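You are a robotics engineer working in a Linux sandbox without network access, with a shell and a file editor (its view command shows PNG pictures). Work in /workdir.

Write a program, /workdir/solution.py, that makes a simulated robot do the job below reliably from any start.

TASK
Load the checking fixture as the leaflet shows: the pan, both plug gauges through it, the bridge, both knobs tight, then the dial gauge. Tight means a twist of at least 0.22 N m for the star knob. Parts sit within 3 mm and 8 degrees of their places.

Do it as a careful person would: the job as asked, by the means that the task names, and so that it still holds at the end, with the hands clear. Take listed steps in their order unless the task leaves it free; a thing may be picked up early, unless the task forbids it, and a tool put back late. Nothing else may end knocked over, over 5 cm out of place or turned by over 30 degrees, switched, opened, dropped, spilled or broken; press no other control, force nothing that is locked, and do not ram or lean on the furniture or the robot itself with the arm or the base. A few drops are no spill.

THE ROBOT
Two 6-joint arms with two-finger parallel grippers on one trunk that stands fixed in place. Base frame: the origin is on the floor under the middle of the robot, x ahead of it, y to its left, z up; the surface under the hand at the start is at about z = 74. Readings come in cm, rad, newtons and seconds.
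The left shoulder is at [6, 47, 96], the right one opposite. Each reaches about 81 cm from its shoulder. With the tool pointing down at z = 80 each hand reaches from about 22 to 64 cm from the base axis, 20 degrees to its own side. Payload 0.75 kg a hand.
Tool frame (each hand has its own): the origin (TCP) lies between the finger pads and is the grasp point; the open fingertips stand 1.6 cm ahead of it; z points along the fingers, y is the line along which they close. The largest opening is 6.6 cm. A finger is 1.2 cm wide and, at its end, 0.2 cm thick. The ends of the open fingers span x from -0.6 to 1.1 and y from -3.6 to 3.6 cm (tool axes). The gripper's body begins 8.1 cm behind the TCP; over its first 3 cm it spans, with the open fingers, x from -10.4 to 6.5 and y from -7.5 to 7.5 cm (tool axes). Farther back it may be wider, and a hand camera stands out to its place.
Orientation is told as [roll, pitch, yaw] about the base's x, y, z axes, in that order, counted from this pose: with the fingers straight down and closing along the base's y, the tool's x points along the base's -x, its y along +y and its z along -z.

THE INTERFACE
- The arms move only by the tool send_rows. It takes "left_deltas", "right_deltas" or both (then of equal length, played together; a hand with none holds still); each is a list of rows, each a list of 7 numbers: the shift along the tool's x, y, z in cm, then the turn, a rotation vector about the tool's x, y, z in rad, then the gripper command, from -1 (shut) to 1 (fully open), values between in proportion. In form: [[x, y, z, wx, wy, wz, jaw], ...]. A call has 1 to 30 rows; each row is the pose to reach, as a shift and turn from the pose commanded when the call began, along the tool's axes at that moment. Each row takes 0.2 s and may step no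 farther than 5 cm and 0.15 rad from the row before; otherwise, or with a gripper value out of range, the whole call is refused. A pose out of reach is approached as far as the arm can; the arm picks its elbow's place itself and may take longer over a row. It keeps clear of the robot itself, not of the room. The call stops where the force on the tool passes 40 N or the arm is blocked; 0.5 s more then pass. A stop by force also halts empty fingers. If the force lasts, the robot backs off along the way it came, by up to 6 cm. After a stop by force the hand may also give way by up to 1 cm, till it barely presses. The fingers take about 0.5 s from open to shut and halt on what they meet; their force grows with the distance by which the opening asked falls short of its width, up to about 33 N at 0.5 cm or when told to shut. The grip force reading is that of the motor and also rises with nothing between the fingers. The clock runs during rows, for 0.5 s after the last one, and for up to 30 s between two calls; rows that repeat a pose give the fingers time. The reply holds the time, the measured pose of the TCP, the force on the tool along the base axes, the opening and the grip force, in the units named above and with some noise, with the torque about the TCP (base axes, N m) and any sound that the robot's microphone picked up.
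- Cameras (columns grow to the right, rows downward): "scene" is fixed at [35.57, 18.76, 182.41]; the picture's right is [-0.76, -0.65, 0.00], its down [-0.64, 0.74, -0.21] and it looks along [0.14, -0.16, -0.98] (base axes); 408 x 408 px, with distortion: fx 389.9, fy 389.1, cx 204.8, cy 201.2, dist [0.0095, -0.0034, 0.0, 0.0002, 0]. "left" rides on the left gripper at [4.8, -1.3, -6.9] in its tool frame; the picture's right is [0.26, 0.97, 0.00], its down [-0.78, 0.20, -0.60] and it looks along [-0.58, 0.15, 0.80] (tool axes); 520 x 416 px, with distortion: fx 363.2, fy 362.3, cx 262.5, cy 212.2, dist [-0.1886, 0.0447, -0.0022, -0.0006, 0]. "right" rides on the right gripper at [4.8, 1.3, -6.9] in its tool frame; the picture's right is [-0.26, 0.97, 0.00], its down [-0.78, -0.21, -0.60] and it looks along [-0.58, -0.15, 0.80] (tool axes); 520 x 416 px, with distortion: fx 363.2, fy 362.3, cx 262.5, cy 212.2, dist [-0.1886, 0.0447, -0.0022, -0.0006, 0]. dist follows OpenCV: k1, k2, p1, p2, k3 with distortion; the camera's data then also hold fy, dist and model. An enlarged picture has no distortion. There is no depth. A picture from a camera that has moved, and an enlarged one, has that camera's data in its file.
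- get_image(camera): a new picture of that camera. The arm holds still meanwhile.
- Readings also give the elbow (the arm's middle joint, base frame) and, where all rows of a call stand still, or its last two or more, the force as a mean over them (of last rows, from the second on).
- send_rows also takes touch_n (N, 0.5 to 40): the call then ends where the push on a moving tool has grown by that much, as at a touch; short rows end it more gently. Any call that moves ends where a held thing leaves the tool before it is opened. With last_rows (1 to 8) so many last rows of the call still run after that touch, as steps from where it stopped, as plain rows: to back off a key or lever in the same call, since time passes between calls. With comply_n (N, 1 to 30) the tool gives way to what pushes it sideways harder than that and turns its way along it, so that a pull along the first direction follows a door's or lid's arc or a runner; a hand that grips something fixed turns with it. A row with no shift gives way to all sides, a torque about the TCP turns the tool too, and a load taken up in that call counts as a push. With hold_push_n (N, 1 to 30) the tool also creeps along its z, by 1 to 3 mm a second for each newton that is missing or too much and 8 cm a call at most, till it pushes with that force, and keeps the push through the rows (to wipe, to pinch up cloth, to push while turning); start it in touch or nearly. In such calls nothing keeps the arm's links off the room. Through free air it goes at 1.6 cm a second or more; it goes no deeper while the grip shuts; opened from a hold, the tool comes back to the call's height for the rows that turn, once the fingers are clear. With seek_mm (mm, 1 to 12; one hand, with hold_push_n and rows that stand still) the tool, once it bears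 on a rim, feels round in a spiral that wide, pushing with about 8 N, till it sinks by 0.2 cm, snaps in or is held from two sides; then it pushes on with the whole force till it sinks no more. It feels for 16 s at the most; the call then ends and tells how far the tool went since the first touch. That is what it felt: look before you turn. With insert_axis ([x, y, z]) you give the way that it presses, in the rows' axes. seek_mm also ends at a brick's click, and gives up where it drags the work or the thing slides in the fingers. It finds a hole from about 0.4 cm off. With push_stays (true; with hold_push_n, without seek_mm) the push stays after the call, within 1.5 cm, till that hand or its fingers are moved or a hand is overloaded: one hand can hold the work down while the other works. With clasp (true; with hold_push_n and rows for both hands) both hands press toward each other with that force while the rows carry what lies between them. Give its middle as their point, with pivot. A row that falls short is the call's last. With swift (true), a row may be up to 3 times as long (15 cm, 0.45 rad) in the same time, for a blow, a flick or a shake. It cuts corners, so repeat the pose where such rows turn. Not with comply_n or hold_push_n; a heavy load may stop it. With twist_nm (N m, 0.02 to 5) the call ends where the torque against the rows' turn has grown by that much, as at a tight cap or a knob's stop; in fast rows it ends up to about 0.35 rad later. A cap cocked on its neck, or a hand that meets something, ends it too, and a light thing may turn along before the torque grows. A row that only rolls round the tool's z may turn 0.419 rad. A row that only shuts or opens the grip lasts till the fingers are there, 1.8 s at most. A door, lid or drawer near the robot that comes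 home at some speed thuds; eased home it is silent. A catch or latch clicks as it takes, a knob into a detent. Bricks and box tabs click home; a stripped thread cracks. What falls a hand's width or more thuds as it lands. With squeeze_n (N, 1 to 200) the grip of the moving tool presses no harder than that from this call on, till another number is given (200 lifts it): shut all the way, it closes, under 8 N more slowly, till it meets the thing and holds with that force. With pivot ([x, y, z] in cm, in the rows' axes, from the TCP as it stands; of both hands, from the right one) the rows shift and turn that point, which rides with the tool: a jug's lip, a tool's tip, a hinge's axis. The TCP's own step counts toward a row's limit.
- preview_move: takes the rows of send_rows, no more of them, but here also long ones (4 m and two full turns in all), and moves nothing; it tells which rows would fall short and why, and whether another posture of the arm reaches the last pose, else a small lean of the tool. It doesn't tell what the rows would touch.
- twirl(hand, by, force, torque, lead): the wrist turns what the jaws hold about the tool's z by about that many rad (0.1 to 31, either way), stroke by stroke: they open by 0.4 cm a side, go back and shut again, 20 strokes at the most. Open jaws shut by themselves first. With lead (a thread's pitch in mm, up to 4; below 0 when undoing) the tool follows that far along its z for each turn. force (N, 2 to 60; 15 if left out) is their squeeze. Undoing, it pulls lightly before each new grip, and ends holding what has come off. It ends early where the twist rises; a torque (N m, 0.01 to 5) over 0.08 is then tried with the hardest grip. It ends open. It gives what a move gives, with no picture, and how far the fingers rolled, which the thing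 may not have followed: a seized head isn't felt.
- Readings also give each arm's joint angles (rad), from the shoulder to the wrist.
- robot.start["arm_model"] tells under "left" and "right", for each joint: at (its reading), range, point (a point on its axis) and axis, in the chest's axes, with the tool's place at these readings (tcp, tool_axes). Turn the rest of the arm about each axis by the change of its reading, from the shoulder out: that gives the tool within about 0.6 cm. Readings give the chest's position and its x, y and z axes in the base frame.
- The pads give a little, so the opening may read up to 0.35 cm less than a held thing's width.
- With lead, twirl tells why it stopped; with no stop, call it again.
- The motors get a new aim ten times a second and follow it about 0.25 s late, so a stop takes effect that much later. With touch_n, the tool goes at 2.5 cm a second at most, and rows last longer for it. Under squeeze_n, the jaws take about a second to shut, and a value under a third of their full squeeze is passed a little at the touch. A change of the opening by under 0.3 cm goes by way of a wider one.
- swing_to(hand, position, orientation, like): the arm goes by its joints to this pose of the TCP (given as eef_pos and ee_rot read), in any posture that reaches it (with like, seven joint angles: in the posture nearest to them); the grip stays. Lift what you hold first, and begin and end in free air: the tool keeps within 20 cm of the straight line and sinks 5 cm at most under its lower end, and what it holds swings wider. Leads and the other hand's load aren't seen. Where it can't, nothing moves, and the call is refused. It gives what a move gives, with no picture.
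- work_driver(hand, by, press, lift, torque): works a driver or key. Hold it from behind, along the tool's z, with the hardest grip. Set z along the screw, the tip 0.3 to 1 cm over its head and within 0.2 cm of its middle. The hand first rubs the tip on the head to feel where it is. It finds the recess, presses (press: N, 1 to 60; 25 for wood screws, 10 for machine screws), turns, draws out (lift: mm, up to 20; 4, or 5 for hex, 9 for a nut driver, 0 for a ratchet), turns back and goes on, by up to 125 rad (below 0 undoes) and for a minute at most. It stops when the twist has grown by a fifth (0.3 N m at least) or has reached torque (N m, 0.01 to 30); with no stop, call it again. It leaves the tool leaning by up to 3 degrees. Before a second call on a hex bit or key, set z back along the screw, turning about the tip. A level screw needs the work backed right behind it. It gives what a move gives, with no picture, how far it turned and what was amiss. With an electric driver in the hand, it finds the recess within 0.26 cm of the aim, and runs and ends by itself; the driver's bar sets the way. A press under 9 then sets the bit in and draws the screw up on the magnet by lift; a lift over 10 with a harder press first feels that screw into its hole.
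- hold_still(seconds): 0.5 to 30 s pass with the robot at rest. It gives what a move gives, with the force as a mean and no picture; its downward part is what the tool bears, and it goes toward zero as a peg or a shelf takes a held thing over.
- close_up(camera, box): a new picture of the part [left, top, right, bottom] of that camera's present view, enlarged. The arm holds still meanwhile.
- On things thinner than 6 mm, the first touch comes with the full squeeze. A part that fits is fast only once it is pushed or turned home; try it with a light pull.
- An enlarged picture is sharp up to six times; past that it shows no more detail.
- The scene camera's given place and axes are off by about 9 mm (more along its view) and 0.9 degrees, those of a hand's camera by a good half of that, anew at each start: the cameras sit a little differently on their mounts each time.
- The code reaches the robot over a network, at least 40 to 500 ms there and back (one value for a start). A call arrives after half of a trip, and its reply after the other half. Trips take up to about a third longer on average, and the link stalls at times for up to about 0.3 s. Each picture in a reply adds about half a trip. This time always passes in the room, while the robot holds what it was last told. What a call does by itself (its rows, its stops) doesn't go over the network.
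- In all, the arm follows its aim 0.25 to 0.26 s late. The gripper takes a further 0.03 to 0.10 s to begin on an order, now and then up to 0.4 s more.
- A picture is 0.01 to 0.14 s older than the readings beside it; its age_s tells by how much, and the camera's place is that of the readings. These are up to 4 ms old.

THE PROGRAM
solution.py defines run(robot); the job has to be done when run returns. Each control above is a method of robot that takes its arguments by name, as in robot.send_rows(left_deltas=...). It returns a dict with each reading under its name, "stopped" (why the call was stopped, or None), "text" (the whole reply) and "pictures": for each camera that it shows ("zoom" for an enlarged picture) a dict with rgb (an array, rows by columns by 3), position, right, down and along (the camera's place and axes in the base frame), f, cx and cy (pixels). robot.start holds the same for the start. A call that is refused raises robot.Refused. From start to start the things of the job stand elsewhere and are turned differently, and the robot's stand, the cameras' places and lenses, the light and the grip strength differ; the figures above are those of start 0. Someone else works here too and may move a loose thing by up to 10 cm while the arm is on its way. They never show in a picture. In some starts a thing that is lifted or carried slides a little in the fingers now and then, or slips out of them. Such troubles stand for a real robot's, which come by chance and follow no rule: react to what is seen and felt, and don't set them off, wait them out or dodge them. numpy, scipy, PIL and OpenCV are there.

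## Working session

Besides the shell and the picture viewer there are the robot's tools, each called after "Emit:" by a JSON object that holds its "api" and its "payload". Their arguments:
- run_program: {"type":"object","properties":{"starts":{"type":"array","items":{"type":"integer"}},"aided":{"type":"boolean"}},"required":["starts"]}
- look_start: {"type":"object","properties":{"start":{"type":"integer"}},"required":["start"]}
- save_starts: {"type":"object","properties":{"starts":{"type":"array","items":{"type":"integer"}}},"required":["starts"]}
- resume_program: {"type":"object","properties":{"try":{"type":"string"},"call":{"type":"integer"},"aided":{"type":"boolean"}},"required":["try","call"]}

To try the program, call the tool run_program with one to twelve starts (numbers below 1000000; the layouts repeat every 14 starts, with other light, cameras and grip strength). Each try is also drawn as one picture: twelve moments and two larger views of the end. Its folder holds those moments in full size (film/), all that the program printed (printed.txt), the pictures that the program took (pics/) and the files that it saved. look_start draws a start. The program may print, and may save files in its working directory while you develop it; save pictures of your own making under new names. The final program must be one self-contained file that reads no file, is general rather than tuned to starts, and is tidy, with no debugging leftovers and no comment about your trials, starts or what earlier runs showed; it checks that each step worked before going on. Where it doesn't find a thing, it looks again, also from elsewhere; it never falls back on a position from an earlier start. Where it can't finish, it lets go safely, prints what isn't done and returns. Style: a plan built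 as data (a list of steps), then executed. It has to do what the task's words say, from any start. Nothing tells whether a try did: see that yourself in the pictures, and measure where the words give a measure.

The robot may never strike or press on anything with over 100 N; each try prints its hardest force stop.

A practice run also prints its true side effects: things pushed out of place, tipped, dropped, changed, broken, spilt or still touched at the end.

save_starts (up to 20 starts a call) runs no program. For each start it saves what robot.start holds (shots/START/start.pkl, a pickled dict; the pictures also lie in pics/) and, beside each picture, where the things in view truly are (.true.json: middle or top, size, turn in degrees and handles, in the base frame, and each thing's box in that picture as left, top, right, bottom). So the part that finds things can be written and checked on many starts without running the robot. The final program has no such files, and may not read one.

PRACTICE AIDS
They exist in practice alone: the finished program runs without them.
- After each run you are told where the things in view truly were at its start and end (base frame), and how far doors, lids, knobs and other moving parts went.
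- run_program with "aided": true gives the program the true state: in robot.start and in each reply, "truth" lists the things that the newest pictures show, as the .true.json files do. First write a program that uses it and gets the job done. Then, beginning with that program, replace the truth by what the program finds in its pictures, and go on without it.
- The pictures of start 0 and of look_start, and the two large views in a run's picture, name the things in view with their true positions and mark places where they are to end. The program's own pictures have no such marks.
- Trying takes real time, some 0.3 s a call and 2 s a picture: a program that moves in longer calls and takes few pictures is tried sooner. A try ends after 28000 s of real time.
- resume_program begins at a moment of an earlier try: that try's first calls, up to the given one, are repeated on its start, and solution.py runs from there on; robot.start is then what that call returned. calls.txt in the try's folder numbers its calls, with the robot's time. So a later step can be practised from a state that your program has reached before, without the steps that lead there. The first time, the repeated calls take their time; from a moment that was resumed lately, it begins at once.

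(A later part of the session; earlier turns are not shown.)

```bash
cd /workdir && ls -la . src dev exp runs && wc -l src/*.py && cat b.sh && cat src/a_base.py src/b_solids.py
```

```text
.:
total 136
drwxr-xr-x 10 agent agent  4096 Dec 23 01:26 .
drwxr-xr-x 22 root  root   4096 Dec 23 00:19 ..
drwxr-xr-x  2 agent agent  4096 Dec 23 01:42 __pycache__
-rwxr-xr-x  1 agent agent   192 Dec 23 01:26 b.sh
drwxr-xr-x  2 agent agent  4096 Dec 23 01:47 dev
drwxr-xr-x  2 agent agent  4096 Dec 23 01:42 exp
drwxr-xr-x  2 agent agent  4096 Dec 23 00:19 pics
drwxr-xr-x 27 agent agent  4096 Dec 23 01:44 runs
drwxr-xr-x 16 agent agent  4096 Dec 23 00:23 shots
-rw-r--r--  1 agent agent 88080 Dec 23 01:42 solution.py
drwxr-xr-x  2 agent agent  4096 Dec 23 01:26 src
drwxr-xr-x  3 agent agent  4096 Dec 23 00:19 start0

dev:
total 367760
drwxr-xr-x  2 agent agent     4096 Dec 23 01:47 .
drwxr-xr-x 10 agent agent     4096 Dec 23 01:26 ..
-rw-r--r--  1 agent agent      902 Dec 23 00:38 ba0.py
-rw-r--r--  1 agent agent     1293 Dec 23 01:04 band.py
-rw-r--r--  1 agent agent     1433 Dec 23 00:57 calib_all.py
-rw-r--r--  1 agent agent      578 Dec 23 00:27 chk.py
-rw-r--r--  1 agent agent      765 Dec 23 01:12 fake.py
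-rw-r--r--  1 agent agent 20281297 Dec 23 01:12 fake14.pkl
-rw-r--r--  1 agent agent 20281290 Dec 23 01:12 fake16.pkl
-rw-r--r--  1 agent agent 20281291 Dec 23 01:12 fake17.pkl
-rw-r--r--  1 agent agent 20281294 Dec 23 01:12 fake18.pkl
-rw-r--r--  1 agent agent 20281299 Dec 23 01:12 fake20.pkl
-rw-r--r--  1 agent agent 20280377 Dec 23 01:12 fake21.pkl
-rw-r--r--  1 agent agent 20281163 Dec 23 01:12 fake25.pkl
-rw-r--r--  1 agent agent 20280370 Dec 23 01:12 fake7.pkl
-rw-r--r--  1 agent agent     2717 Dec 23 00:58 fit_finger.py
-rw-r--r--  1 agent agent     2233 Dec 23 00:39 fit_fix.py
-rw-r--r--  1 agent agent     3974 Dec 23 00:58 fit_parts.py
-rw-r--r--  1 agent agent     2069 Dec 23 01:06 fit_rack.py
-rw-r--r--  1 agent agent    34311 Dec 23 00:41 fix.pkl
-rw-r--r--  1 agent agent     1715 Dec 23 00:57 grip0.py
-rw-r--r--  1 agent agent     6765 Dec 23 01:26 hook.py
-rw-r--r--  1 agent agent   210051 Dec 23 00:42 kin.pkl
-rw-r--r--  1 agent agent      856 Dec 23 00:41 kin.py
-rw-r--r--  1 agent agent     2109 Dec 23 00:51 kin2.py
-rw-r--r--  1 agent agent  2468776 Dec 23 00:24 m0.png
-rw-r--r--  1 agent agent  2612639 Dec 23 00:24 m1.png
-rw-r--r--  1 agent agent   826847 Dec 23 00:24 m2.png
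-rw-r--r--  1 agent agent     1919 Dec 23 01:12 mkfake.py
-rw-r--r--  1 agent agent     1050 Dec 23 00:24 mont.py
-rw-r--r--  1 agent agent      743 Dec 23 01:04 mos.py
-rw-r--r--  1 agent agent      691 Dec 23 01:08 mos6.py
-rw-r--r--  1 agent agent     3033 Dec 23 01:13 shapefit.py
-rw-r--r--  1 agent agent      588 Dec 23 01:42 st.py
-rw-r--r--  1 agent agent  3109094 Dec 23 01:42 t.png
-rw-r--r--  1 agent agent  1906369 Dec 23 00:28 t2.png
-rw-r--r--  1 agent agent     1731 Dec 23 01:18 t_find.py
-rw-r--r--  1 agent agent      477 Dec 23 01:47 t_j.py
-rw-r--r--  1 agent agent     1218 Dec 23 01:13 t_leaf.py
-rw-r--r--  1 agent agent     1301 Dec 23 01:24 t_plan.py
-rw-r--r--  1 agent agent      658 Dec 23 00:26 tile.py
-rw-r--r--  1 agent agent     1271 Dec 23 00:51 util.py
-rw-r--r--  1 agent agent 52539794 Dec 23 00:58 views1.pkl
-rw-r--r--  1 agent agent 51888555 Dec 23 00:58 views12.pkl
-rw-r--r--  1 agent agent 48632369 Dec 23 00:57 views5.pkl
-rw-r--r--  1 agent agent 49934841 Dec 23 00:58 views9.pkl

exp:
total 40
drwxr-xr-x  2 agent agent 4096 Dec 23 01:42 .
drwxr-xr-x 10 agent agent 4096 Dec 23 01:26 ..
-rw-r--r--  1 agent agent  991 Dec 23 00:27 e1.py
-rw-r--r--  1 agent agent 2588 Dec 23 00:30 e2.py
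-rw-r--r--  1 agent agent 1377 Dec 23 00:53 e3.py
-rw-r--r--  1 agent agent 1664 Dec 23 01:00 e4.py
-rw-r--r--  1 agent agent  600 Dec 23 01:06 e5.py
-rw-r--r--  1 agent agent 2837 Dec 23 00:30 lib0.py
-rw-r--r--  1 agent agent 1013 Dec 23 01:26 m1.py
-rw-r--r--  1 agent agent  916 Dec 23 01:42 m2.py

runs:
total 108
drwxr-xr-x 27 agent agent 4096 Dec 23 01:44 .
drwxr-xr-x 10 agent agent 4096 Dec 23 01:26 ..
drwxr-xr-x  3 agent agent 4096 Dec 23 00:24 002_start1
drwxr-xr-x  4 agent agent 4096 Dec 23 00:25 003_start10
drwxr-xr-x  4 agent agent 4096 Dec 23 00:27 004_start2
drwxr-xr-x  4 agent agent 4096 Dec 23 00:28 004_start5
drwxr-xr-x  4 agent agent 4096 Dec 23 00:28 004_start7
drwxr-xr-x  4 agent agent 4096 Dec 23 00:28 004_start9
drwxr-xr-x  4 agent agent 4096 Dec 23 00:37 005_start1
drwxr-xr-x  4 agent agent 4096 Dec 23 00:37 005_start12
drwxr-xr-x  4 agent agent 4096 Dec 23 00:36 005_start5
drwxr-xr-x  4 agent agent 4096 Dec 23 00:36 005_start9
drwxr-xr-x  4 agent agent 4096 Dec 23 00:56 006_start1
drwxr-xr-x  4 agent agent 4096 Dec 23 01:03 007_start0
drwxr-xr-x  4 agent agent 4096 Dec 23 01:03 007_start10
drwxr-xr-x  4 agent agent 4096 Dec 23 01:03 007_start7
drwxr-xr-x  4 agent agent 4096 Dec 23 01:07 008_start14
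drwxr-xr-x  4 agent agent 4096 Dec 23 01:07 008_start16
drwxr-xr-x  4 agent agent 4096 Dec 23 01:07 008_start17
drwxr-xr-x  4 agent agent 4096 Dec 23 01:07 008_start18
drwxr-xr-x  4 agent agent 4096 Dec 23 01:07 008_start20
drwxr-xr-x  4 agent agent 4096 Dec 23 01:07 008_start21
drwxr-xr-x  4 agent agent 4096 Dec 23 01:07 008_start25
drwxr-xr-x  4 agent agent 4096 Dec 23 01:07 008_start7
drwxr-xr-x  5 agent agent 4096 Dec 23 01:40 009_start18
drwxr-xr-x  5 agent agent 4096 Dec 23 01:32 009_start20
drwxr-xr-x  4 agent agent 4096 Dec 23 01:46 010_start18

src:
total 108
drwxr-xr-x  2 agent agent  4096 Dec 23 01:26 .
drwxr-xr-x 10 agent agent  4096 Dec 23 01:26 ..
-rw-r--r--  1 agent agent  4829 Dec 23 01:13 a_base.py
-rw-r--r--  1 agent agent  8692 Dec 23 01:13 b_solids.py
-rw-r--r--  1 agent agent  7568 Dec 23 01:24 c_things.py
-rw-r--r--  1 agent agent 11008 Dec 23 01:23 d_vision.py
-rw-r--r--  1 agent agent  5412 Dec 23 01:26 e_find.py
-rw-r--r--  1 agent agent 10967 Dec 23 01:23 f_arm.py
-rw-r--r--  1 agent agent 12661 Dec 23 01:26 g_cell.py
-rw-r--r--  1 agent agent  9417 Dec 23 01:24 h_plan.py
-rw-r--r--  1 agent agent  9845 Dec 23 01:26 i_work.py
  140 src/a_base.py
  177 src/b_solids.py
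  139 src/c_things.py
  206 src/d_vision.py
  105 src/e_find.py
  208 src/f_arm.py
  233 src/g_cell.py
  165 src/h_plan.py
  190 src/i_work.py
 1563 total
#!/bin/bash
# dev build: b.sh [main]
cd /workdir; cat src/*.py dev/hook.py ${1:-exp/main.py} > solution.py; python3 -m py_compile solution.py && OMP_NUM_THREADS=1 python3 -c "import solution"
import numpy as np
import cv2
from scipy.spatial import ConvexHull
from scipy.spatial.transform import Rotation
from scipy import ndimage

# ---------------------------------------------------------------- geometry (cm, rad)
EX, EY, EZ = np.eye(3)
HANDS = ("left", "right")


def unit(v):
    v = np.asarray(v, float)
    return v / (np.linalg.norm(v, axis=-1, keepdims=True) + 1e-12)


def rot(v):
    return cv2.Rodrigues(np.asarray(v, float).reshape(3, 1))[0]


def rotvec(m):
    v = np.array([m[2, 1] - m[1, 2], m[0, 2] - m[2, 0], m[1, 0] - m[0, 1]]) / 2
    s, c = np.sqrt(v @ v), (m[0, 0] + m[1, 1] + m[2, 2] - 1) / 2
    if c < -0.99:
        return Rotation.from_matrix(m).as_rotvec()
    return v * (np.arctan2(s, c) / s if s > 1e-9 else 1.0)


def pose(r=None, p=(0, 0, 0)):
    t = np.eye(4)
    if r is not None:
        t[:3, :3] = r
    t[:3, 3] = p
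    return t


def inv(t):
    return pose(t[:3, :3].T, -t[:3, :3].T @ t[:3, 3])


def twist(t):
    return np.concatenate([t[:3, 3], rotvec(t[:3, :3])])


def apply(t, pts):
    return np.asarray(pts, float) @ t[:3, :3].T + t[:3, 3]


def shifted(t, d):
    return pose(t[:3, :3], t[:3, 3] + d)


def turned(t, w, about):
    r = rot(w)
    return pose(r @ t[:3, :3], about + r @ (t[:3, 3] - about))


def wrap(a, period=2 * np.pi):
    return (a + period / 2) % period - period / 2


def angle(a, b):
    return float(np.arccos(np.clip(unit(a) @ unit(b), -1, 1)))


def frame(z, y):
    """Axes with the given z and a y as near as may be to the given one."""
    z = unit(z)
    y = unit(y - z * (y @ z))
    return np.column_stack([np.cross(y, z), y, z])


def gap(a, b):
    """Distance and angle between two poses."""
    c = (np.trace(a[:3, :3].T @ b[:3, :3]) - 1) / 2
    return float(np.linalg.norm(a[:3, 3] - b[:3, 3])), float(np.arccos(np.clip(c, -1, 1)))


def between(a, b, s):
    w = rotvec(b[:3, :3] @ a[:3, :3].T)
    return pose(rot(w * s) @ a[:3, :3], a[:3, 3] * (1 - s) + b[:3, 3] * s)


class Chain:
    """Kinematics of one arm: waist, shoulder, elbow and a ball wrist."""
    JOINTS = [0, 1, 3, 4, 5, 6]
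    TOOL = np.array([[0.0, 0, 1], [0, 1, 0], [-1, 0, 0]])
    upper, crank, fore, hand, longest = 30.585, 0.196, 30.0, 19.974, 60.15

    def __init__(self, model, chest):
        self.sign = np.sign(model["axis"][0][2])
        self.shoulder = np.array(model["point"][1]) + np.round(chest, 1)
        self.low, self.high = np.array(model["range"], float)[self.JOINTS].T

    def links(self, q):
        """Tool pose, and a point and the axis of each joint."""
        s = self.sign
        r0 = rot(EZ * s * q[0])
        a = q[1] + self.crank
        elbow = self.shoulder + r0 @ np.array([np.sin(a), 0, np.cos(a)]) * self.upper
        r2 = r0 @ rot(EY * (q[1] + q[2] - np.pi / 2))
        wrist = elbow + r2[:, 0] * self.fore
        r3 = r2 @ rot(EX * s * q[3])
        r4 = r3 @ rot(EY * q[4])
        r5 = r4 @ rot(EX * s * q[5])
        tool = pose(r5 @ self.TOOL, wrist + r4[:, 0] * self.hand)
        points = np.array([self.shoulder, self.shoulder, elbow, wrist, wrist, wrist])
        axes = np.array([EZ * s, r0[:, 1], r0[:, 1], r2[:, 0] * s, r3[:, 1], r4[:, 0] * s])
        return tool, points, axes

    def forward(self, q):
        return self.links(q)[0]

    def stretch(self, t):
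        """From the shoulder to the wrist, for one tool pose or many."""
        return t[..., :3, 3] - t[..., :3, 2] * self.hand - self.shoulder

    def inverse(self, t):
        """Joint angles with the elbow up and the wrist bent down; a wrist out of reach is drawn in."""
        w = self.stretch(t)
        d = np.clip(np.linalg.norm(w, axis=-1), 12.0, self.longest)
        heading, line = np.arctan2(w[..., 1], w[..., 0]), np.arccos(np.clip(w[..., 2] / d, -1, 1))
        a = line - np.arccos((self.upper ** 2 + d * d - self.fore ** 2) / (2 * self.upper * d))
        b = line + np.arccos((self.fore ** 2 + d * d - self.upper ** 2) / (2 * self.fore * d))
        x = np.stack([np.sin(b) * np.cos(heading), np.sin(b) * np.sin(heading), np.cos(b)], -1)
        y = np.stack([-np.sin(heading), np.cos(heading), 0 * b], -1)
        m = np.stack([x, y, np.cross(x, y)], -2) @ t[..., :3, :3] @ self.TOOL.T
        return np.stack([self.sign * heading, a - self.crank, b - a + self.crank,
                         self.sign * np.arctan2(m[..., 1, 0], -m[..., 2, 0]), np.arccos(np.clip(m[..., 0, 0], -1, 1)),
                         self.sign * np.arctan2(m[..., 0, 1], m[..., 0, 2])], -1)


def read_pose(reply, hand):
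    r = Rotation.from_euler("xyz", reply[hand + "_ee_rot"]).as_matrix() @ np.diag([-1.0, 1, -1])
    return pose(r, reply[hand + "_eef_pos"])


def camera_pose(picture):
    u, _, vt = np.linalg.svd(np.column_stack([picture["right"], picture["down"], picture["along"]]))
    return pose(u @ vt, picture["position"])


# ---------------------------------------------------------------- solid models
MATERIALS = ["table", "steel", "white", "black", "finger", "hole", "any",
             "blue", "green", "yellow", "orange", "wood", "brass"]
MAT = {name: i for i, name in enumerate(MATERIALS)}


def lathe(material, profile, at=(0, 0)):
    """Cones along z through the (radius, z) points of a profile."""
    return [(material, np.array([*at, z0, z1, r0, r1], float))
            for (r0, z0), (r1, z1) in zip(profile, profile[1:]) if z1 > z0]


def slab(material, profile, at=(0, 0)):
    """Rectangular pieces along z through the (half x, half y, z) points of a profile."""
    return [(material, np.array([[at[0] + i * x, at[1] + j * y, z] for x, y, z in pair
                                 for i in (-1, 1) for j in (-1, 1)], float))
            for pair in zip(profile, profile[1:])]


def disc(material, radius, z, at=(0, 0), layer=1):
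    return lathe(material, [(radius, z), (radius, z + 0.003 * layer)], at)


def patch(material, half, z, at=(0, 0), layer=1):
    return slab(material, [(half, half, z), (half, half, z + 0.003 * layer)], at)


class Shape:
    """A union of convex pieces (cones and polyhedra) with points along their edges."""

    def __init__(self, pieces, step=0.25):
        self.step = step
        cones = [(m, p) for m, p in pieces if p.ndim == 1]
        hulls = [(m, p) for m, p in pieces if p.ndim == 2]
        self.cones = np.array([p for _, p in cones]).reshape(-1, 6)
        self.material = np.array([MAT[m] for m, _ in cones + hulls])
        planes, edges = [], {}
        for x, y, z0, z1, r0, r1 in self.cones:
            for r, z in ((r0, z0), (r1, z1))[int(z1 - z0 < 0.02):]:
                a = np.linspace(0, 2 * np.pi, max(10, int(2 * np.pi * r / step)), endpoint=False)
                out = np.column_stack([np.cos(a), np.sin(a), 0 * a])
                edges[x, y, z, r] = ([x, y, z] + r * out, np.cross(EZ, out))
        for _, corners in hulls:
            faces = np.unique(ConvexHull(corners).equations.round(5), axis=0)
            planes.append(faces)
            on = np.abs(corners @ faces[:, :3].T + faces[:, 3]) < 1e-3
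            if np.ptp(corners[:, 2]) < 0.02:
                on[corners[:, 2] < corners[:, 2].max()] = False
            for i, j in zip(*np.nonzero(np.triu(on.astype(int) @ on.T >= 2, 1))):
                a, b = corners[i], corners[j]
                length = np.linalg.norm(b - a)
                n = int(round(min(length / step, 8 + length / step / 3)))
                if n:
                    s = (np.arange(n)[:, None] + 0.5) / n
                    edges[tuple((a + b).round(3))] = (a + s * (b - a), np.tile((b - a) / length, (n, 1)))
        most = max([len(p) for p in planes], default=1)
        self.planes = np.array([np.vstack([p, p[[0] * (most - len(p))]]) for p in planes]).reshape(-1, most, 4)
        self.points = np.vstack([p for p, _ in edges.values()])
        self.tangents = np.vstack([t for _, t in edges.values()])
        self.centre, self.half = (self.points.min(0) + self.points.max(0)) / 2, np.ptp(self.points, axis=0) / 2
        self.radius = np.linalg.norm(self.points - self.centre, axis=1).max() + step
        counts = np.round((self.cones[:, 3] - self.cones[:, 2]) / step).astype(int)
        self.flanks = np.repeat(self.cones, counts, axis=0)
        self.along = np.concatenate([(np.arange(n) + 0.5) / n for n in counts] + [[]])

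    def outline(self, eye):
        """Edge points and their tangents, with the cones' flanks as seen from the eye."""
        x, y, z0, z1, r0, r1 = self.flanks.T
        slope = (r1 - r0) / (z1 - z0)
        c = (r0 + slope * (eye[2] - z0)) / (np.hypot(eye[0] - x, eye[1] - y) + 1e-9)
        ok = np.abs(c) < 1
        r, z = r0 + (r1 - r0) * self.along, z0 + (z1 - z0) * self.along
        points, tangents = [self.points], [self.tangents]
        for side in (-1, 1):
            a = np.arctan2(eye[1] - y, eye[0] - x) + side * np.arccos(np.clip(c, -1, 1))
            points.append(np.column_stack([x + r * np.cos(a), y + r * np.sin(a), z])[ok])
            tangents.append(np.column_stack([slope * np.cos(a), slope * np.sin(a), 1 + 0 * a])[ok])
        return np.vstack(points), np.vstack(tangents)

    def cast(self, eye, rays):
        """Distance to the first hit of each ray (inf for none) and the material there."""
        hits = []
        with np.errstate(all="ignore"):
            if len(self.cones):
                x, y, z0, z1, r0, r1 = self.cones.T
                dx, dy, dz = (rays[:, i, None] + 1e-12 for i in range(3))
                ta, tb = (z0 - eye[2]) / dz, (z1 - eye[2]) / dz
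                ta, tb = np.minimum(ta, tb), np.maximum(ta, tb)
                slope = (r1 - r0) / (z1 - z0)
                ox, oy, r, dr = eye[0] - x, eye[1] - y, r0 + slope * (eye[2] - z0), slope * dz
                a, b, c = dx * dx + dy * dy - dr * dr, ox * dx + oy * dy - r * dr, ox * ox + oy * oy - r * r
                t = (-b - np.sqrt(b * b - a * c)) / a
                t = np.where((t >= ta) & (t <= tb), t, np.inf)
                hits.append(np.where((a * ta + 2 * b) * ta + c <= 0, ta, t))
            if len(self.planes):
                rate = self.planes[..., :3] @ rays.T + 1e-12
                t = -(self.planes[..., :3] @ eye + self.planes[..., 3])[..., None] / rate
                enter, leave = np.where(rate < 0, t, -np.inf).max(1), np.where(rate > 0, t, np.inf).min(1)
                hits.append(np.where(enter <= leave, enter, np.inf).T)
        hits = np.hstack(hits)
        hits[hits <= 0] = np.inf
        return hits.min(1), self.material[hits.argmin(1)]

    def distance(self, pts):
        """About how far points lie outside the shape (negative inside)."""
        out = np.full(len(pts), np.inf)
        if len(self.cones):
            x, y, z0, z1, r0, r1 = self.cones.T
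            z = pts[:, 2:]
            side = np.hypot(pts[:, :1] - x, pts[:, 1:2] - y) - r0 - (r1 - r0) * np.clip((z - z0) / (z1 - z0), 0, 1)
            end = np.maximum(z0 - z, z - z1)
            out = np.where((side > 0) & (end > 0), np.hypot(side, end), np.maximum(side, end)).min(1)
        if len(self.planes):
            out = np.minimum(out, (self.planes[..., :3] @ pts.T + self.planes[..., 3:]).max(1).min(0))
        return out


class Body:
    """A frame, perhaps with a shape, placed in the room or on another body."""

    def __init__(self, shape=None, local=None, parent=None):
        self.shape, self.parent = shape, parent
        self.local = np.eye(4) if local is None else local

    @property
    def pose(self):
        return self.local if self.parent is None else self.parent.pose @ self.local

    @property
    def middle(self):
        return apply(self.pose, self.shape.centre)

    @property
    def lowest(self):
        t = self.pose
        return (self.shape.points @ t[2, :3]).min() + t[2, 3]

    def lineage(self):
        return [self] + ([] if self.parent is None else self.parent.lineage())

    def attach(self, parent):
        t = self.pose
        self.parent, self.local = parent, t if parent is None else inv(parent.pose) @ t


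def cast(bodies, eye, rays):
    """Distance, material and index of the body that each ray meets first (-1: none)."""
    depth = np.full(len(rays), np.inf)
    material, which = np.zeros(len(rays), int), np.full(len(rays), -1)
    for k, body in enumerate(bodies):
        t = body.pose
        local_eye, local_rays = (eye - t[:3, 3]) @ t[:3, :3], rays @ t[:3, :3]
        to = body.shape.centre - local_eye
        near = np.nonzero(to @ to - (local_rays @ to) ** 2 < body.shape.radius ** 2)[0]
        if len(near):
            d, m = body.shape.cast(local_eye, local_rays[near])
            first = d < depth[near]
            depth[near[first]], material[near[first]], which[near[first]] = d[first], m[first], k
    return depth, material, which


def room_between(movers, obstacles, most=3.0):
    """The least distance between two sets of bodies, or most if it is more."""
    placed = [(b.shape, b.pose, b.middle) for b in obstacles]
    for mover in movers:
        t, middle = mover.pose, mover.middle
        for shape, other, other_middle in placed:
            if np.linalg.norm(middle - other_middle) - mover.shape.radius - shape.radius > most:
                continue
            relative = inv(other) @ t
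            for solid, pts in ((shape, apply(relative, mover.shape.points)), (mover.shape, apply(inv(relative), shape.points))):
                pts = pts[(np.abs(pts - solid.centre) - solid.half).max(1) < max(most, 0)]
                if len(pts):
                    most = min(most, solid.distance(pts).min())
    return most
```

```bash
cd /workdir && cat src/c_things.py src/d_vision.py
```

```text
# ---------------------------------------------------------------- the things of the job
TABLE, BENCH_HALF = 74.0, 65.0                      # the fixture is bolted to the middle of the bench
ROUND_AT, SQUARE_AT = (-2.8, 4.5), (2.8, -4.5)      # the bushes, and the holes in the pan
STUD_Y, BUSH_TOP, POST_TOP, STUD_TOP = 10.6, 3.18, 6.0, 8.6
PAN_FLOOR, BRIDGE_TOP = 0.2, 1.2
PAD = np.array([0.3, 0.0, 1.0])                     # middle of the fingertips' pads in the tool frame
SIDES = (-1, 1)


def square(profile):
    return [(r, r, z) for r, z in profile]


def block(material, x, y, z):
    return [(material, np.array([[a, b, c] for a in x for b in y for c in z], float))]


def fixture_pieces():
    top = 1.98
    pieces = slab("blue", [(8.14, 13.945, 0), (8.14, 13.945, top - 0.06), (8.08, 13.885, top)])
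    pieces += lathe("green", [(1.27, top), (1.27, BUSH_TOP)], ROUND_AT) + disc("hole", 0.635, BUSH_TOP, ROUND_AT)
    pieces += slab("yellow", square([(1.29, top), (1.29, BUSH_TOP)]), SQUARE_AT)
    pieces += patch("hole", 0.635, BUSH_TOP, SQUARE_AT)
    for i in SIDES:
        pieces += lathe("black", [(0.98, top), (0.98, POST_TOP)], (0, i * STUD_Y))
        pieces += lathe("steel", [(0.39, POST_TOP), (0.39, STUD_TOP - 0.2), (0.3, STUD_TOP)], (0, i * STUD_Y))
        pieces += lathe("steel", [(0.855, top), (0.855, BUSH_TOP)], (3.0 * i, 5.0 * i))
        for j in SIDES:
            pieces += lathe("any", [(0.43, top), (0.43, top + 0.1)], (6.805 * i, 12.505 * j))
            for at in ((5.57 * i, 4.8 * j), (2.6 * i, 8.07 * j)):
                pieces += lathe("steel", [(0.49, top), (0.49, 3.82), (0.17, 4.8)], at)
    return pieces


def rack_pieces():
    pieces = slab("wood", [(6.49, 9.475, 0), (6.49, 9.475, 1.6)])
    pieces += lathe("black", [(0.87, 1.6), (0.87, 5.6)], (3.0, -5.5)) + disc("hole", 0.5, 5.6, (3.0, -5.5))
    pieces += disc("hole", 0.66, 1.6, (-3.5, 6.47)) + patch("hole", 0.685, 1.6, (-3.5, 0.0))
    for y in (0.48, 6.48):
        pieces += lathe("steel", [(0.33, 1.6), (0.33, 2.2)], (3.0, y))
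    for i in SIDES:
        for j in SIDES:
            pieces += lathe("any", [(0.43, 1.6), (0.43, 1.7)], (5.6 * i, 8.59 * j))
    return pieces


def pan_pieces():
    pieces = slab("steel", [(5.0, 7.5, 0), (5.0, 7.5, PAN_FLOOR)])
    for i in SIDES:
        pieces += block("steel", (4.8 * i, 5.0 * i), (-7.5, 7.5), (0, 2.8))
        pieces += block("steel", (-5.0, 5.0), (7.3 * i, 7.5 * i), (0, 2.8))
    for layer, (material, r) in enumerate((("green", 1.185), ("steel", 0.865), ("any", 0.635)), 1):
        pieces += disc(material, r, PAN_FLOOR, ROUND_AT, layer)
    for layer, (material, r) in enumerate((("yellow", 1.145), ("steel", 0.835), ("any", 0.645)), 1):
        pieces += patch(material, r, PAN_FLOOR, SQUARE_AT, layer)
    return pieces


def bridge_pieces():
    pieces = slab("orange", [(1.295, 12.2, 0.015), (1.295, 12.2, BRIDGE_TOP - 0.015)])
    for y, r in ((-STUD_Y, 0.44), (0, 0.41), (STUD_Y, 0.44)):
        pieces += disc("hole", r, BRIDGE_TOP - 0.015, (0, y)) + disc("hole", r, 0.012, (0, y))
    return pieces


def knob_pieces():
    def grip(r):
        return [(r - 0.18, 0.8), (r, 0.96), (r, 1.86), (r - 0.1, 1.98)]
    pieces = lathe("brass", [(0.853, 0), (0.853, 0.8)]) + lathe("black", grip(1.537))
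    pieces += disc("hole", 0.44, 1.98) + disc("hole", 0.44, -0.003)
    for a in np.arange(6) * np.pi / 3:
        pieces += lathe("black", grip(0.705), (0.995 * np.cos(a), 0.995 * np.sin(a)))
    return pieces


def dial_pieces():
    stem = [(0.1, 0), (0.2, 0.18), (0.2, 1.8), (0.29, 1.8), (0.4, 1.9), (0.4, 3.78), (0.7, 3.78), (0.7, 4.38)]
    case = [(1.955, 4.38), (2.1, 4.525), (2.1, 5.865), (1.965, 6.0)]
    return lathe("steel", stem) + lathe("black", case) + disc("white", 1.914, 6.0)


def finger_pieces(side):
    """A finger as stacked sections (z, x from, x to, y from, y to), y counted from its tip's inner edge."""
    sections = [(1.583, -0.185, 0.818, 0.0, 0.175), (-3.0, -1.87, 1.72, 0.482, 2.23), (-3.7, -2.15, 1.85, 0.53, 2.5),
                (-4.6, -2.5, 2.62, 0.68, 2.65), (-5.2, -2.7, 2.73, 0.72, 2.72), (-7.3, -2.0, 2.3, 0.75, 2.75)]
    rings = [[[x, side * y, z] for x in (x0, x1) for y in (y0, y1)] for z, x0, x1, y0, y1 in sections]
    return [("finger", np.array(a + b)) for a, b in zip(rings, rings[1:])]


PIN = [(0.48, 0), (0.6, 0.12), (0.6, 1.2)]
PALM_PIECES = (block("any", (-2.1, 2.1), (-7.7, 7.7), (-10.2, -7.3)) + block("any", (-4.0, 3.6), (-3.6, 3.6), (-22, -8.5))
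               + block("any", (-11.3, -4.0), (-2.6, 2.6), (-14.0, -9.3)))
LENS_PIECES = block("any", (2.1, 6.6), (-2.6, 2.6), (-9.6, -7.0))
FINGERS = {side: Shape(finger_pieces(side), 0.2) for side in SIDES}
PALM = Shape(PALM_PIECES, 1.0)
FOREARM = Shape(block("any", (-3.5, 3.5), (-4.5, 4.5), (-32, 2)), 1.5)
LENS = Shape(LENS_PIECES, 1.0)
BENCH = Shape(block("any", (-30, 120), (-110, 110), (TABLE - 30, TABLE)), 60.0)
STAND = Shape(block("any", (-20, 19.5), (-66, 66), (TABLE, TABLE + 10)), 3.0)


def spins(count, span=2 * np.pi):
    return np.array([pose(rot(EZ * a)) for a in np.arange(count) * span / count])


def tilted(degrees):
    return pose(rot(EY * np.radians(degrees)))


def attitudes(tilts, count, span=2 * np.pi):
    """A part's axis at these tilts, pointing in count ways (fewer where it is steep)."""
    return [s @ tilted(tilt) for tilt in tilts for s in spins(max(1, round(count * np.sin(np.radians(tilt)))), span)]


class Kind:
    """A sort of thing: its shape, and what it takes to find it.

    cues are (paint, the point of the thing that it marks, its size); tries are the attitudes to search;
    grain is how many pixels to the cm that search needs, and leeway how far from its cue the thing may be."""

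    def __init__(self, name, shape, cues, tries, grain, leeway, flat=False):
        self.name, self.shape, self.cues, self.tries = name, shape, cues, tries
        self.grain, self.leeway, self.flat = grain, leeway, flat


FIXTURE = Kind("fixture", Shape(fixture_pieces(), 0.3), [("blue", (0, 0, 2), 7.0)], spins(60), 1.5, 4.0, True)
RACK = Kind("rack", Shape(rack_pieces(), 0.3), [("wood", (0, 0, 1.6), 5.0)], spins(48), 1.8, 4.0, True)
LEAFLET = Kind("leaflet", Shape([("white", np.array([[x, 21.1 * i, z] for x, z in ((0, 0), (15.3, 26.6), (20.5, 0)) for i in SIDES]))], 0.6),
               [("print", (7.6, 0, 13.3), 12.0)], pose(rot(-EZ * 0.5)) @ spins(12, 1.09), 1.0, 16.0, True)
PAN = Kind("pan", Shape(pan_pieces(), 0.25), [("odd", (0, 0, 1.4), 6.0), ("green", (*ROUND_AT, 0.2), 1.0), ("yellow", (*SQUARE_AT, 0.2), 1.0)], spins(48), 2.0, 3.5, True)
BRIDGE = Kind("bridge", Shape(bridge_pieces(), 0.2), [("orange", (0, 0, 0.6), 7.0)], spins(45, np.pi), 2.5, 4.0, True)
ROUND_PLUG = Kind("round plug gauge", Shape(lathe("steel", PIN) + lathe("green", [(0.83, 1.2), (0.892, 1.27), (0.892, 4.3), (0.8, 4.4)]), 0.2),
                  [("green", (0, 0, 2.8), 0.8)], attitudes((0, 45, 90, 135, 180), 16), 7.0, 0.9)
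SQUARE_PLUG = Kind("square plug gauge", Shape(slab("steel", square(PIN)) + slab("yellow", square([(0.824, 1.2), (0.824, 4.33), (0.76, 4.4)])), 0.2),
                   [("yellow", (0, 0, 2.8), 0.8)], attitudes((45, 90, 135), 16) + [s @ tilted(t) for t in (0, 180) for s in spins(5, np.pi / 2)], 7.0, 0.9)
KNOB = Kind("star knob", Shape(knob_pieces(), 0.2), [("odd", (0, 0, 1.4), 1.0)], attitudes((45, 90, 135), 12) + [s @ tilted(t) for t in (0, 180) for s in spins(3, np.pi / 3)], 7.0, 1.5)
DIAL = Kind("dial gauge", Shape(dial_pieces(), 0.2), [("odd", (0, 0, 5.0), 1.0)], attitudes((0, 22, 45, 67, 90, 180), 20), 5.5, 2.4)


# ---------------------------------------------------------------- fitting models to pictures
# Paint as (log red/green, log blue/green): its hue, the spread of that, and its least strength.
PAINT = {"blue": ((-0.39, 0.31), 0.45, 0.26), "green": ((-0.66, -0.4), 0.45, 0.22),
         "yellow": ((0.17, -1.0), 0.3, 0.45), "orange": ((0.62, -0.95), 0.3, 0.62),
         "wood": ((0.24, -0.36), 0.4, 0.18), "brass": ((0.28, -1.0), 0.5, 0.2)}
DARKNESS = np.array([{"hole": 2, "black": 1, "finger": 1, "white": -1}.get(m, 0) for m in MATERIALS])


def step_up(x, at, width):
    return 0.5 + 0.5 * np.tanh((x - at) / width)


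class View:
    """An undistorted picture, the body of the camera that took it, and the arms' bodies as they then stood."""

    def __init__(self, rgb, f, centre, camera, tint=(0.0, 0.0), arms=()):
        self.rgb, self.f, self.centre = rgb, f, np.array(centre, float)
        self.camera, self.tint, self.arms = camera, tint, list(arms)
        self.size = np.array(rgb.shape[1::-1])
        self.smooth = cv2.GaussianBlur(rgb.astype(np.float32), (0, 0), 0.8)
        log = np.log(self.smooth + 10)
        self.light = np.log(self.smooth.mean(2) + 10)
        self.chroma = np.dstack([log[..., 0] - log[..., 1], log[..., 2] - log[..., 1]]) - np.float32(tint)
        strength = np.hypot(self.chroma[..., 0], self.chroma[..., 1])
        hue = np.arctan2(self.chroma[..., 1], self.chroma[..., 0])
        self.like = np.ones((len(MATERIALS),) + hue.shape, np.float32)
        for name, ((u, v), spread, least) in PAINT.items():
            off = np.abs(wrap(hue - float(np.arctan2(v, u))))
            self.like[MAT[name]] = step_up(strength, least, least / 3) * step_up(-off, -spread, spread / 3)
        self.smaller = {}

    def shrunk(self, by):
        if by == 1:
            return self
        if by not in self.smaller:
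            w, h = self.size // by
            rgb = cv2.resize(self.rgb[:h * by, :w * by], (w, h), interpolation=cv2.INTER_AREA)
            self.smaller[by] = View(rgb, self.f / by, (self.centre + 0.5) / by - 0.5, self.camera, self.tint, self.arms)
        return self.smaller[by]

    def scale(self, point):
        """Pixels to the cm at a point."""
        return self.f / np.linalg.norm(point - self.eye)

    def at_grain(self, grain, point):
        return self.shrunk(max(1, round(self.scale(point) / grain)))

    def pixels(self):
        return np.stack(np.meshgrid(np.arange(self.size[0]), np.arange(self.size[1])), -1)

    @property
    def eye(self):
        return self.camera.pose[:3, 3]

    def project(self, pts):
        p = apply(inv(self.camera.pose), pts)
        return self.centre + self.f * p[..., :2] / np.maximum(p[..., 2:], 1e-3)

    def rays(self, uv):
        d = (np.asarray(uv, float) - self.centre) / self.f
        return unit(np.concatenate([d, np.ones_like(d[..., :1])], -1)) @ self.camera.pose[:3, :3].T

    def on_level(self, uv, z):
        d = self.rays(uv)
        return self.eye + d * ((z - self.eye[2]) / d[..., 2:])

    def inside(self, uv, margin=0):
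        return ((uv >= margin) & (uv <= self.size - 1 - margin)).all(-1)

    def border(self, a, b, mat_a, mat_b):
        """How well (0 to 1) pixels a and b look like two sides of a border between these materials."""
        def index(uv):
            uv = np.rint(uv).astype(np.int32)
            return np.clip(uv[..., 1], 0, self.size[1] - 1) * self.size[0] + np.clip(uv[..., 0], 0, self.size[0] - 1)
        a, b = index(a), index(b)
        light, chroma, like = self.light.ravel(), self.chroma.view(np.complex64).ravel(), self.like.ravel()
        mat_a, mat_b = mat_a[:, None], mat_b[:, None]
        lighter = light[a] - light[b]
        contrast = lighter ** 2 + np.abs(chroma[a] - chroma[b]) ** 2
        score = contrast / (contrast + 0.03)
        order = np.sign(DARKNESS[mat_b] - DARKNESS[mat_a]).astype(np.float32)
        score *= np.clip(1 + 6 * order * lighter, 0.1, 1)
        for own, other, mat, beside in ((a, b, mat_a, mat_b), (b, a, mat_b, mat_a)):
            score *= 0.15 + 0.85 * like[mat * light.size + own]
            exclusive = (mat >= MAT["blue"]) & (beside != MAT["hole"]) & (beside != MAT["any"])
            exclusive &= (mat != MAT["wood"]) | (beside != MAT["steel"])
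            score *= 1 - np.float32(0.6) * exclusive * like[mat * light.size + other]
        return score


class Edges:
    """The borders between materials that a body should show in a view."""

    def __init__(self, view, body, scene, side=2.0):
        t, eye = body.pose, view.eye
        local, tangents = body.shape.outline(apply(inv(t), eye))
        pts = apply(t, local)
        uv = view.project(pts)
        keep = view.inside(uv, 3)
        local, pts, uv = local[keep], pts[keep], uv[keep]
        along = unit(view.project(pts + 0.01 * tangents[keep] @ t[:3, :3].T) - uv)
        normal = along[:, ::-1] * [1, -1]
        bodies = [body] + [b for b in scene + view.arms if b is not body]
        rays = view.rays(np.vstack([uv, uv - side * normal, uv + side * normal,
                                    uv - 0.1 * normal, uv + 0.1 * normal]))
        depth, material, _ = (x.reshape(5, -1) for x in cast(bodies, eye, rays))
        keep = (depth[0] > np.linalg.norm(pts - eye, axis=1) - 0.04) & (material[1] != material[2])
        keep &= (material[3] == material[1]) & (material[4] == material[2])
        keep &= (DARKNESS[material[1]] != 1) | (DARKNESS[material[2]] != 1)
        keep = np.nonzero(keep)[0]
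        cells = np.floor(uv[keep] / max(1.0, 0.8 * body.shape.step * view.scale(body.middle))) @ [1, 4096]
        keep = keep[np.sort(np.unique(cells, return_index=True)[1])]
        self.view, self.body, self.side = view, body, side
        self.local, self.uv, self.normal = local[keep], uv[keep], normal[keep]
        self.mat_a, self.mat_b = material[1, keep], material[2, keep]

    def scores(self, shifts, pick=slice(None)):
        """Border scores of the points, moved by shifts (pixels)."""
        uv, d = self.uv[pick, None] + shifts, self.side * self.normal[pick, None]
        return self.view.border(uv - d, uv + d, self.mat_a[pick], self.mat_b[pick])

    def search(self, reach):
        """Finds the likeliest three borders along each point's normal."""
        s = np.arange(-reach - 2, reach + 3)
        shifts = s[None, :, None] * self.normal[:, None]
        along = (self.normal[:, ::-1] * [1, -1])[:, None]
        colour = sum(cv2.remap(self.view.smooth, (self.uv[:, None] + shifts + k * along).astype(np.float32), None,
                               cv2.INTER_LINEAR, borderMode=cv2.BORDER_REPLICATE) for k in (-1.5, 0, 1.5))
        slope = np.linalg.norm(colour[:, 2:] - colour[:, :-2], axis=2)
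        before, here, after = slope[:, :-2], slope[:, 1:-1], slope[:, 2:]
        score = self.scores(shifts[:, 2:-2]) * ((here >= before) & (here > after))
        place = s[2:-2] + np.clip(0.5 * (after - before) / (2 * here - before - after + 1e-6), -0.5, 0.5)
        best = np.argsort(-score, axis=1)[:, :3]
        self.score, self.place = np.take_along_axis(score, best, 1), np.take_along_axis(place, best, 1)

    def match(self, spread):
        """Offset (pixels) to the best border near each point as things now stand, and its weight."""
        pts = apply(self.body.pose, self.local)
        off = self.place - ((self.view.project(pts) - self.uv) * self.normal).sum(1)[:, None]
        self.noise = np.hypot(0.5, 0.012 * self.view.f / np.linalg.norm(pts - self.view.eye, axis=1))
        weight = self.score / (1 + (off / np.maximum(spread, 2.5 * self.noise)[:, None]) ** 2) ** 2
        best = weight.argmax(1)[:, None]
        return pts, np.take_along_axis(off, best, 1)[:, 0], np.take_along_axis(weight, best, 1)[:, 0]


def agreement(views, body, scene):
    """Share of a body's expected borders that the views show, in the direction where they show least."""
    shown, expected = np.zeros((2, 2)), 4 * np.eye(2)
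    for view in views:
        edges = Edges(view, body, scene)
        if len(edges.uv):
            edges.search(4)
            shown += edges.normal.T @ (edges.normal * edges.match(2.0)[2][:, None])
            expected += edges.normal.T @ edges.normal
    return float(np.linalg.eigvals(np.linalg.solve(expected, shown)).real.min())


def slide(view, bodies, scene, reach, most=250):
    """The shift in the picture (up to reach pixels) that suits the bodies' borders best, and its score."""
    shifts = np.mgrid[-reach:reach + 1, -reach:reach + 1].reshape(2, -1).T
    sets = [Edges(view, body, scene, 1.3) for body in bodies]
    count = sum(len(e.uv) for e in sets)
    if count < 6:
        return np.zeros(2), 0.0
    score = np.vstack([e.scores(shifts[None], slice(None, None, 1 + count // most)) for e in sets]).mean(0)
    return shifts[score.argmax()].astype(float), float(score.max())


def fit(pairs, scene, free, reaches=(10, 5, 3)):
    """Moves the free bodies until the (view, body) pairs agree with the pictures.

    free maps a body to how far it may be off: three shifts and three turns along its own axes.
    Returns what the pictures alone tell about those numbers (an information matrix)."""
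    slot = {body: 6 * i for i, body in enumerate(free)}
    origin = {body: body.local.copy() for body in free}
    stiffness = 1 / np.concatenate([np.asarray(s, float) for s in free.values()]) ** 2
    told = np.zeros((len(stiffness),) * 2)
    for reach in reaches:
        sets = [e for e in (Edges(view, body, scene) for view, body in pairs) if len(e.uv)]
        for edges in sets:
            edges.search(reach)
        for spread in reach * np.array([1.0, 0.7, 0.5, 0.35, 0.3]):
            told, pull = np.zeros_like(told), np.zeros(len(told))
            for edges in sets:
                pts, off, weight = edges.match(spread)
                cam = edges.view.camera.pose
                p = apply(inv(cam), pts)
                g = np.column_stack([edges.normal, -(edges.normal * p[:, :2]).sum(1) / p[:, 2]])
                g = (g * edges.view.f / p[:, 2:]) @ cam[:3, :3].T
                jac = np.zeros((len(pts), len(told)))
                for sign, line in ((1, edges.body.lineage()), (-1, edges.view.camera.lineage())):
                    for body in line:
                        if body in slot:
                            t = body.pose
                            rows = np.hstack([g @ t[:3, :3], np.cross(pts - t[:3, 3], g) @ t[:3, :3]])
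                            jac[:, slot[body]:slot[body] + 6] += sign * rows
                weight = weight ** 1.5 / (2 * edges.noise) ** 2
                told += jac.T @ (jac * weight[:, None])
                pull += jac.T @ (off * weight)
            moved = np.concatenate([twist(inv(origin[body]) @ body.local) for body in free])
            step = np.linalg.solve(told + np.diag(stiffness), pull - stiffness * moved)
            for body, i in slot.items():
                body.local = body.local @ pose(rot(step[i + 3:i + 6]), step[i:i + 3])
    return told
```

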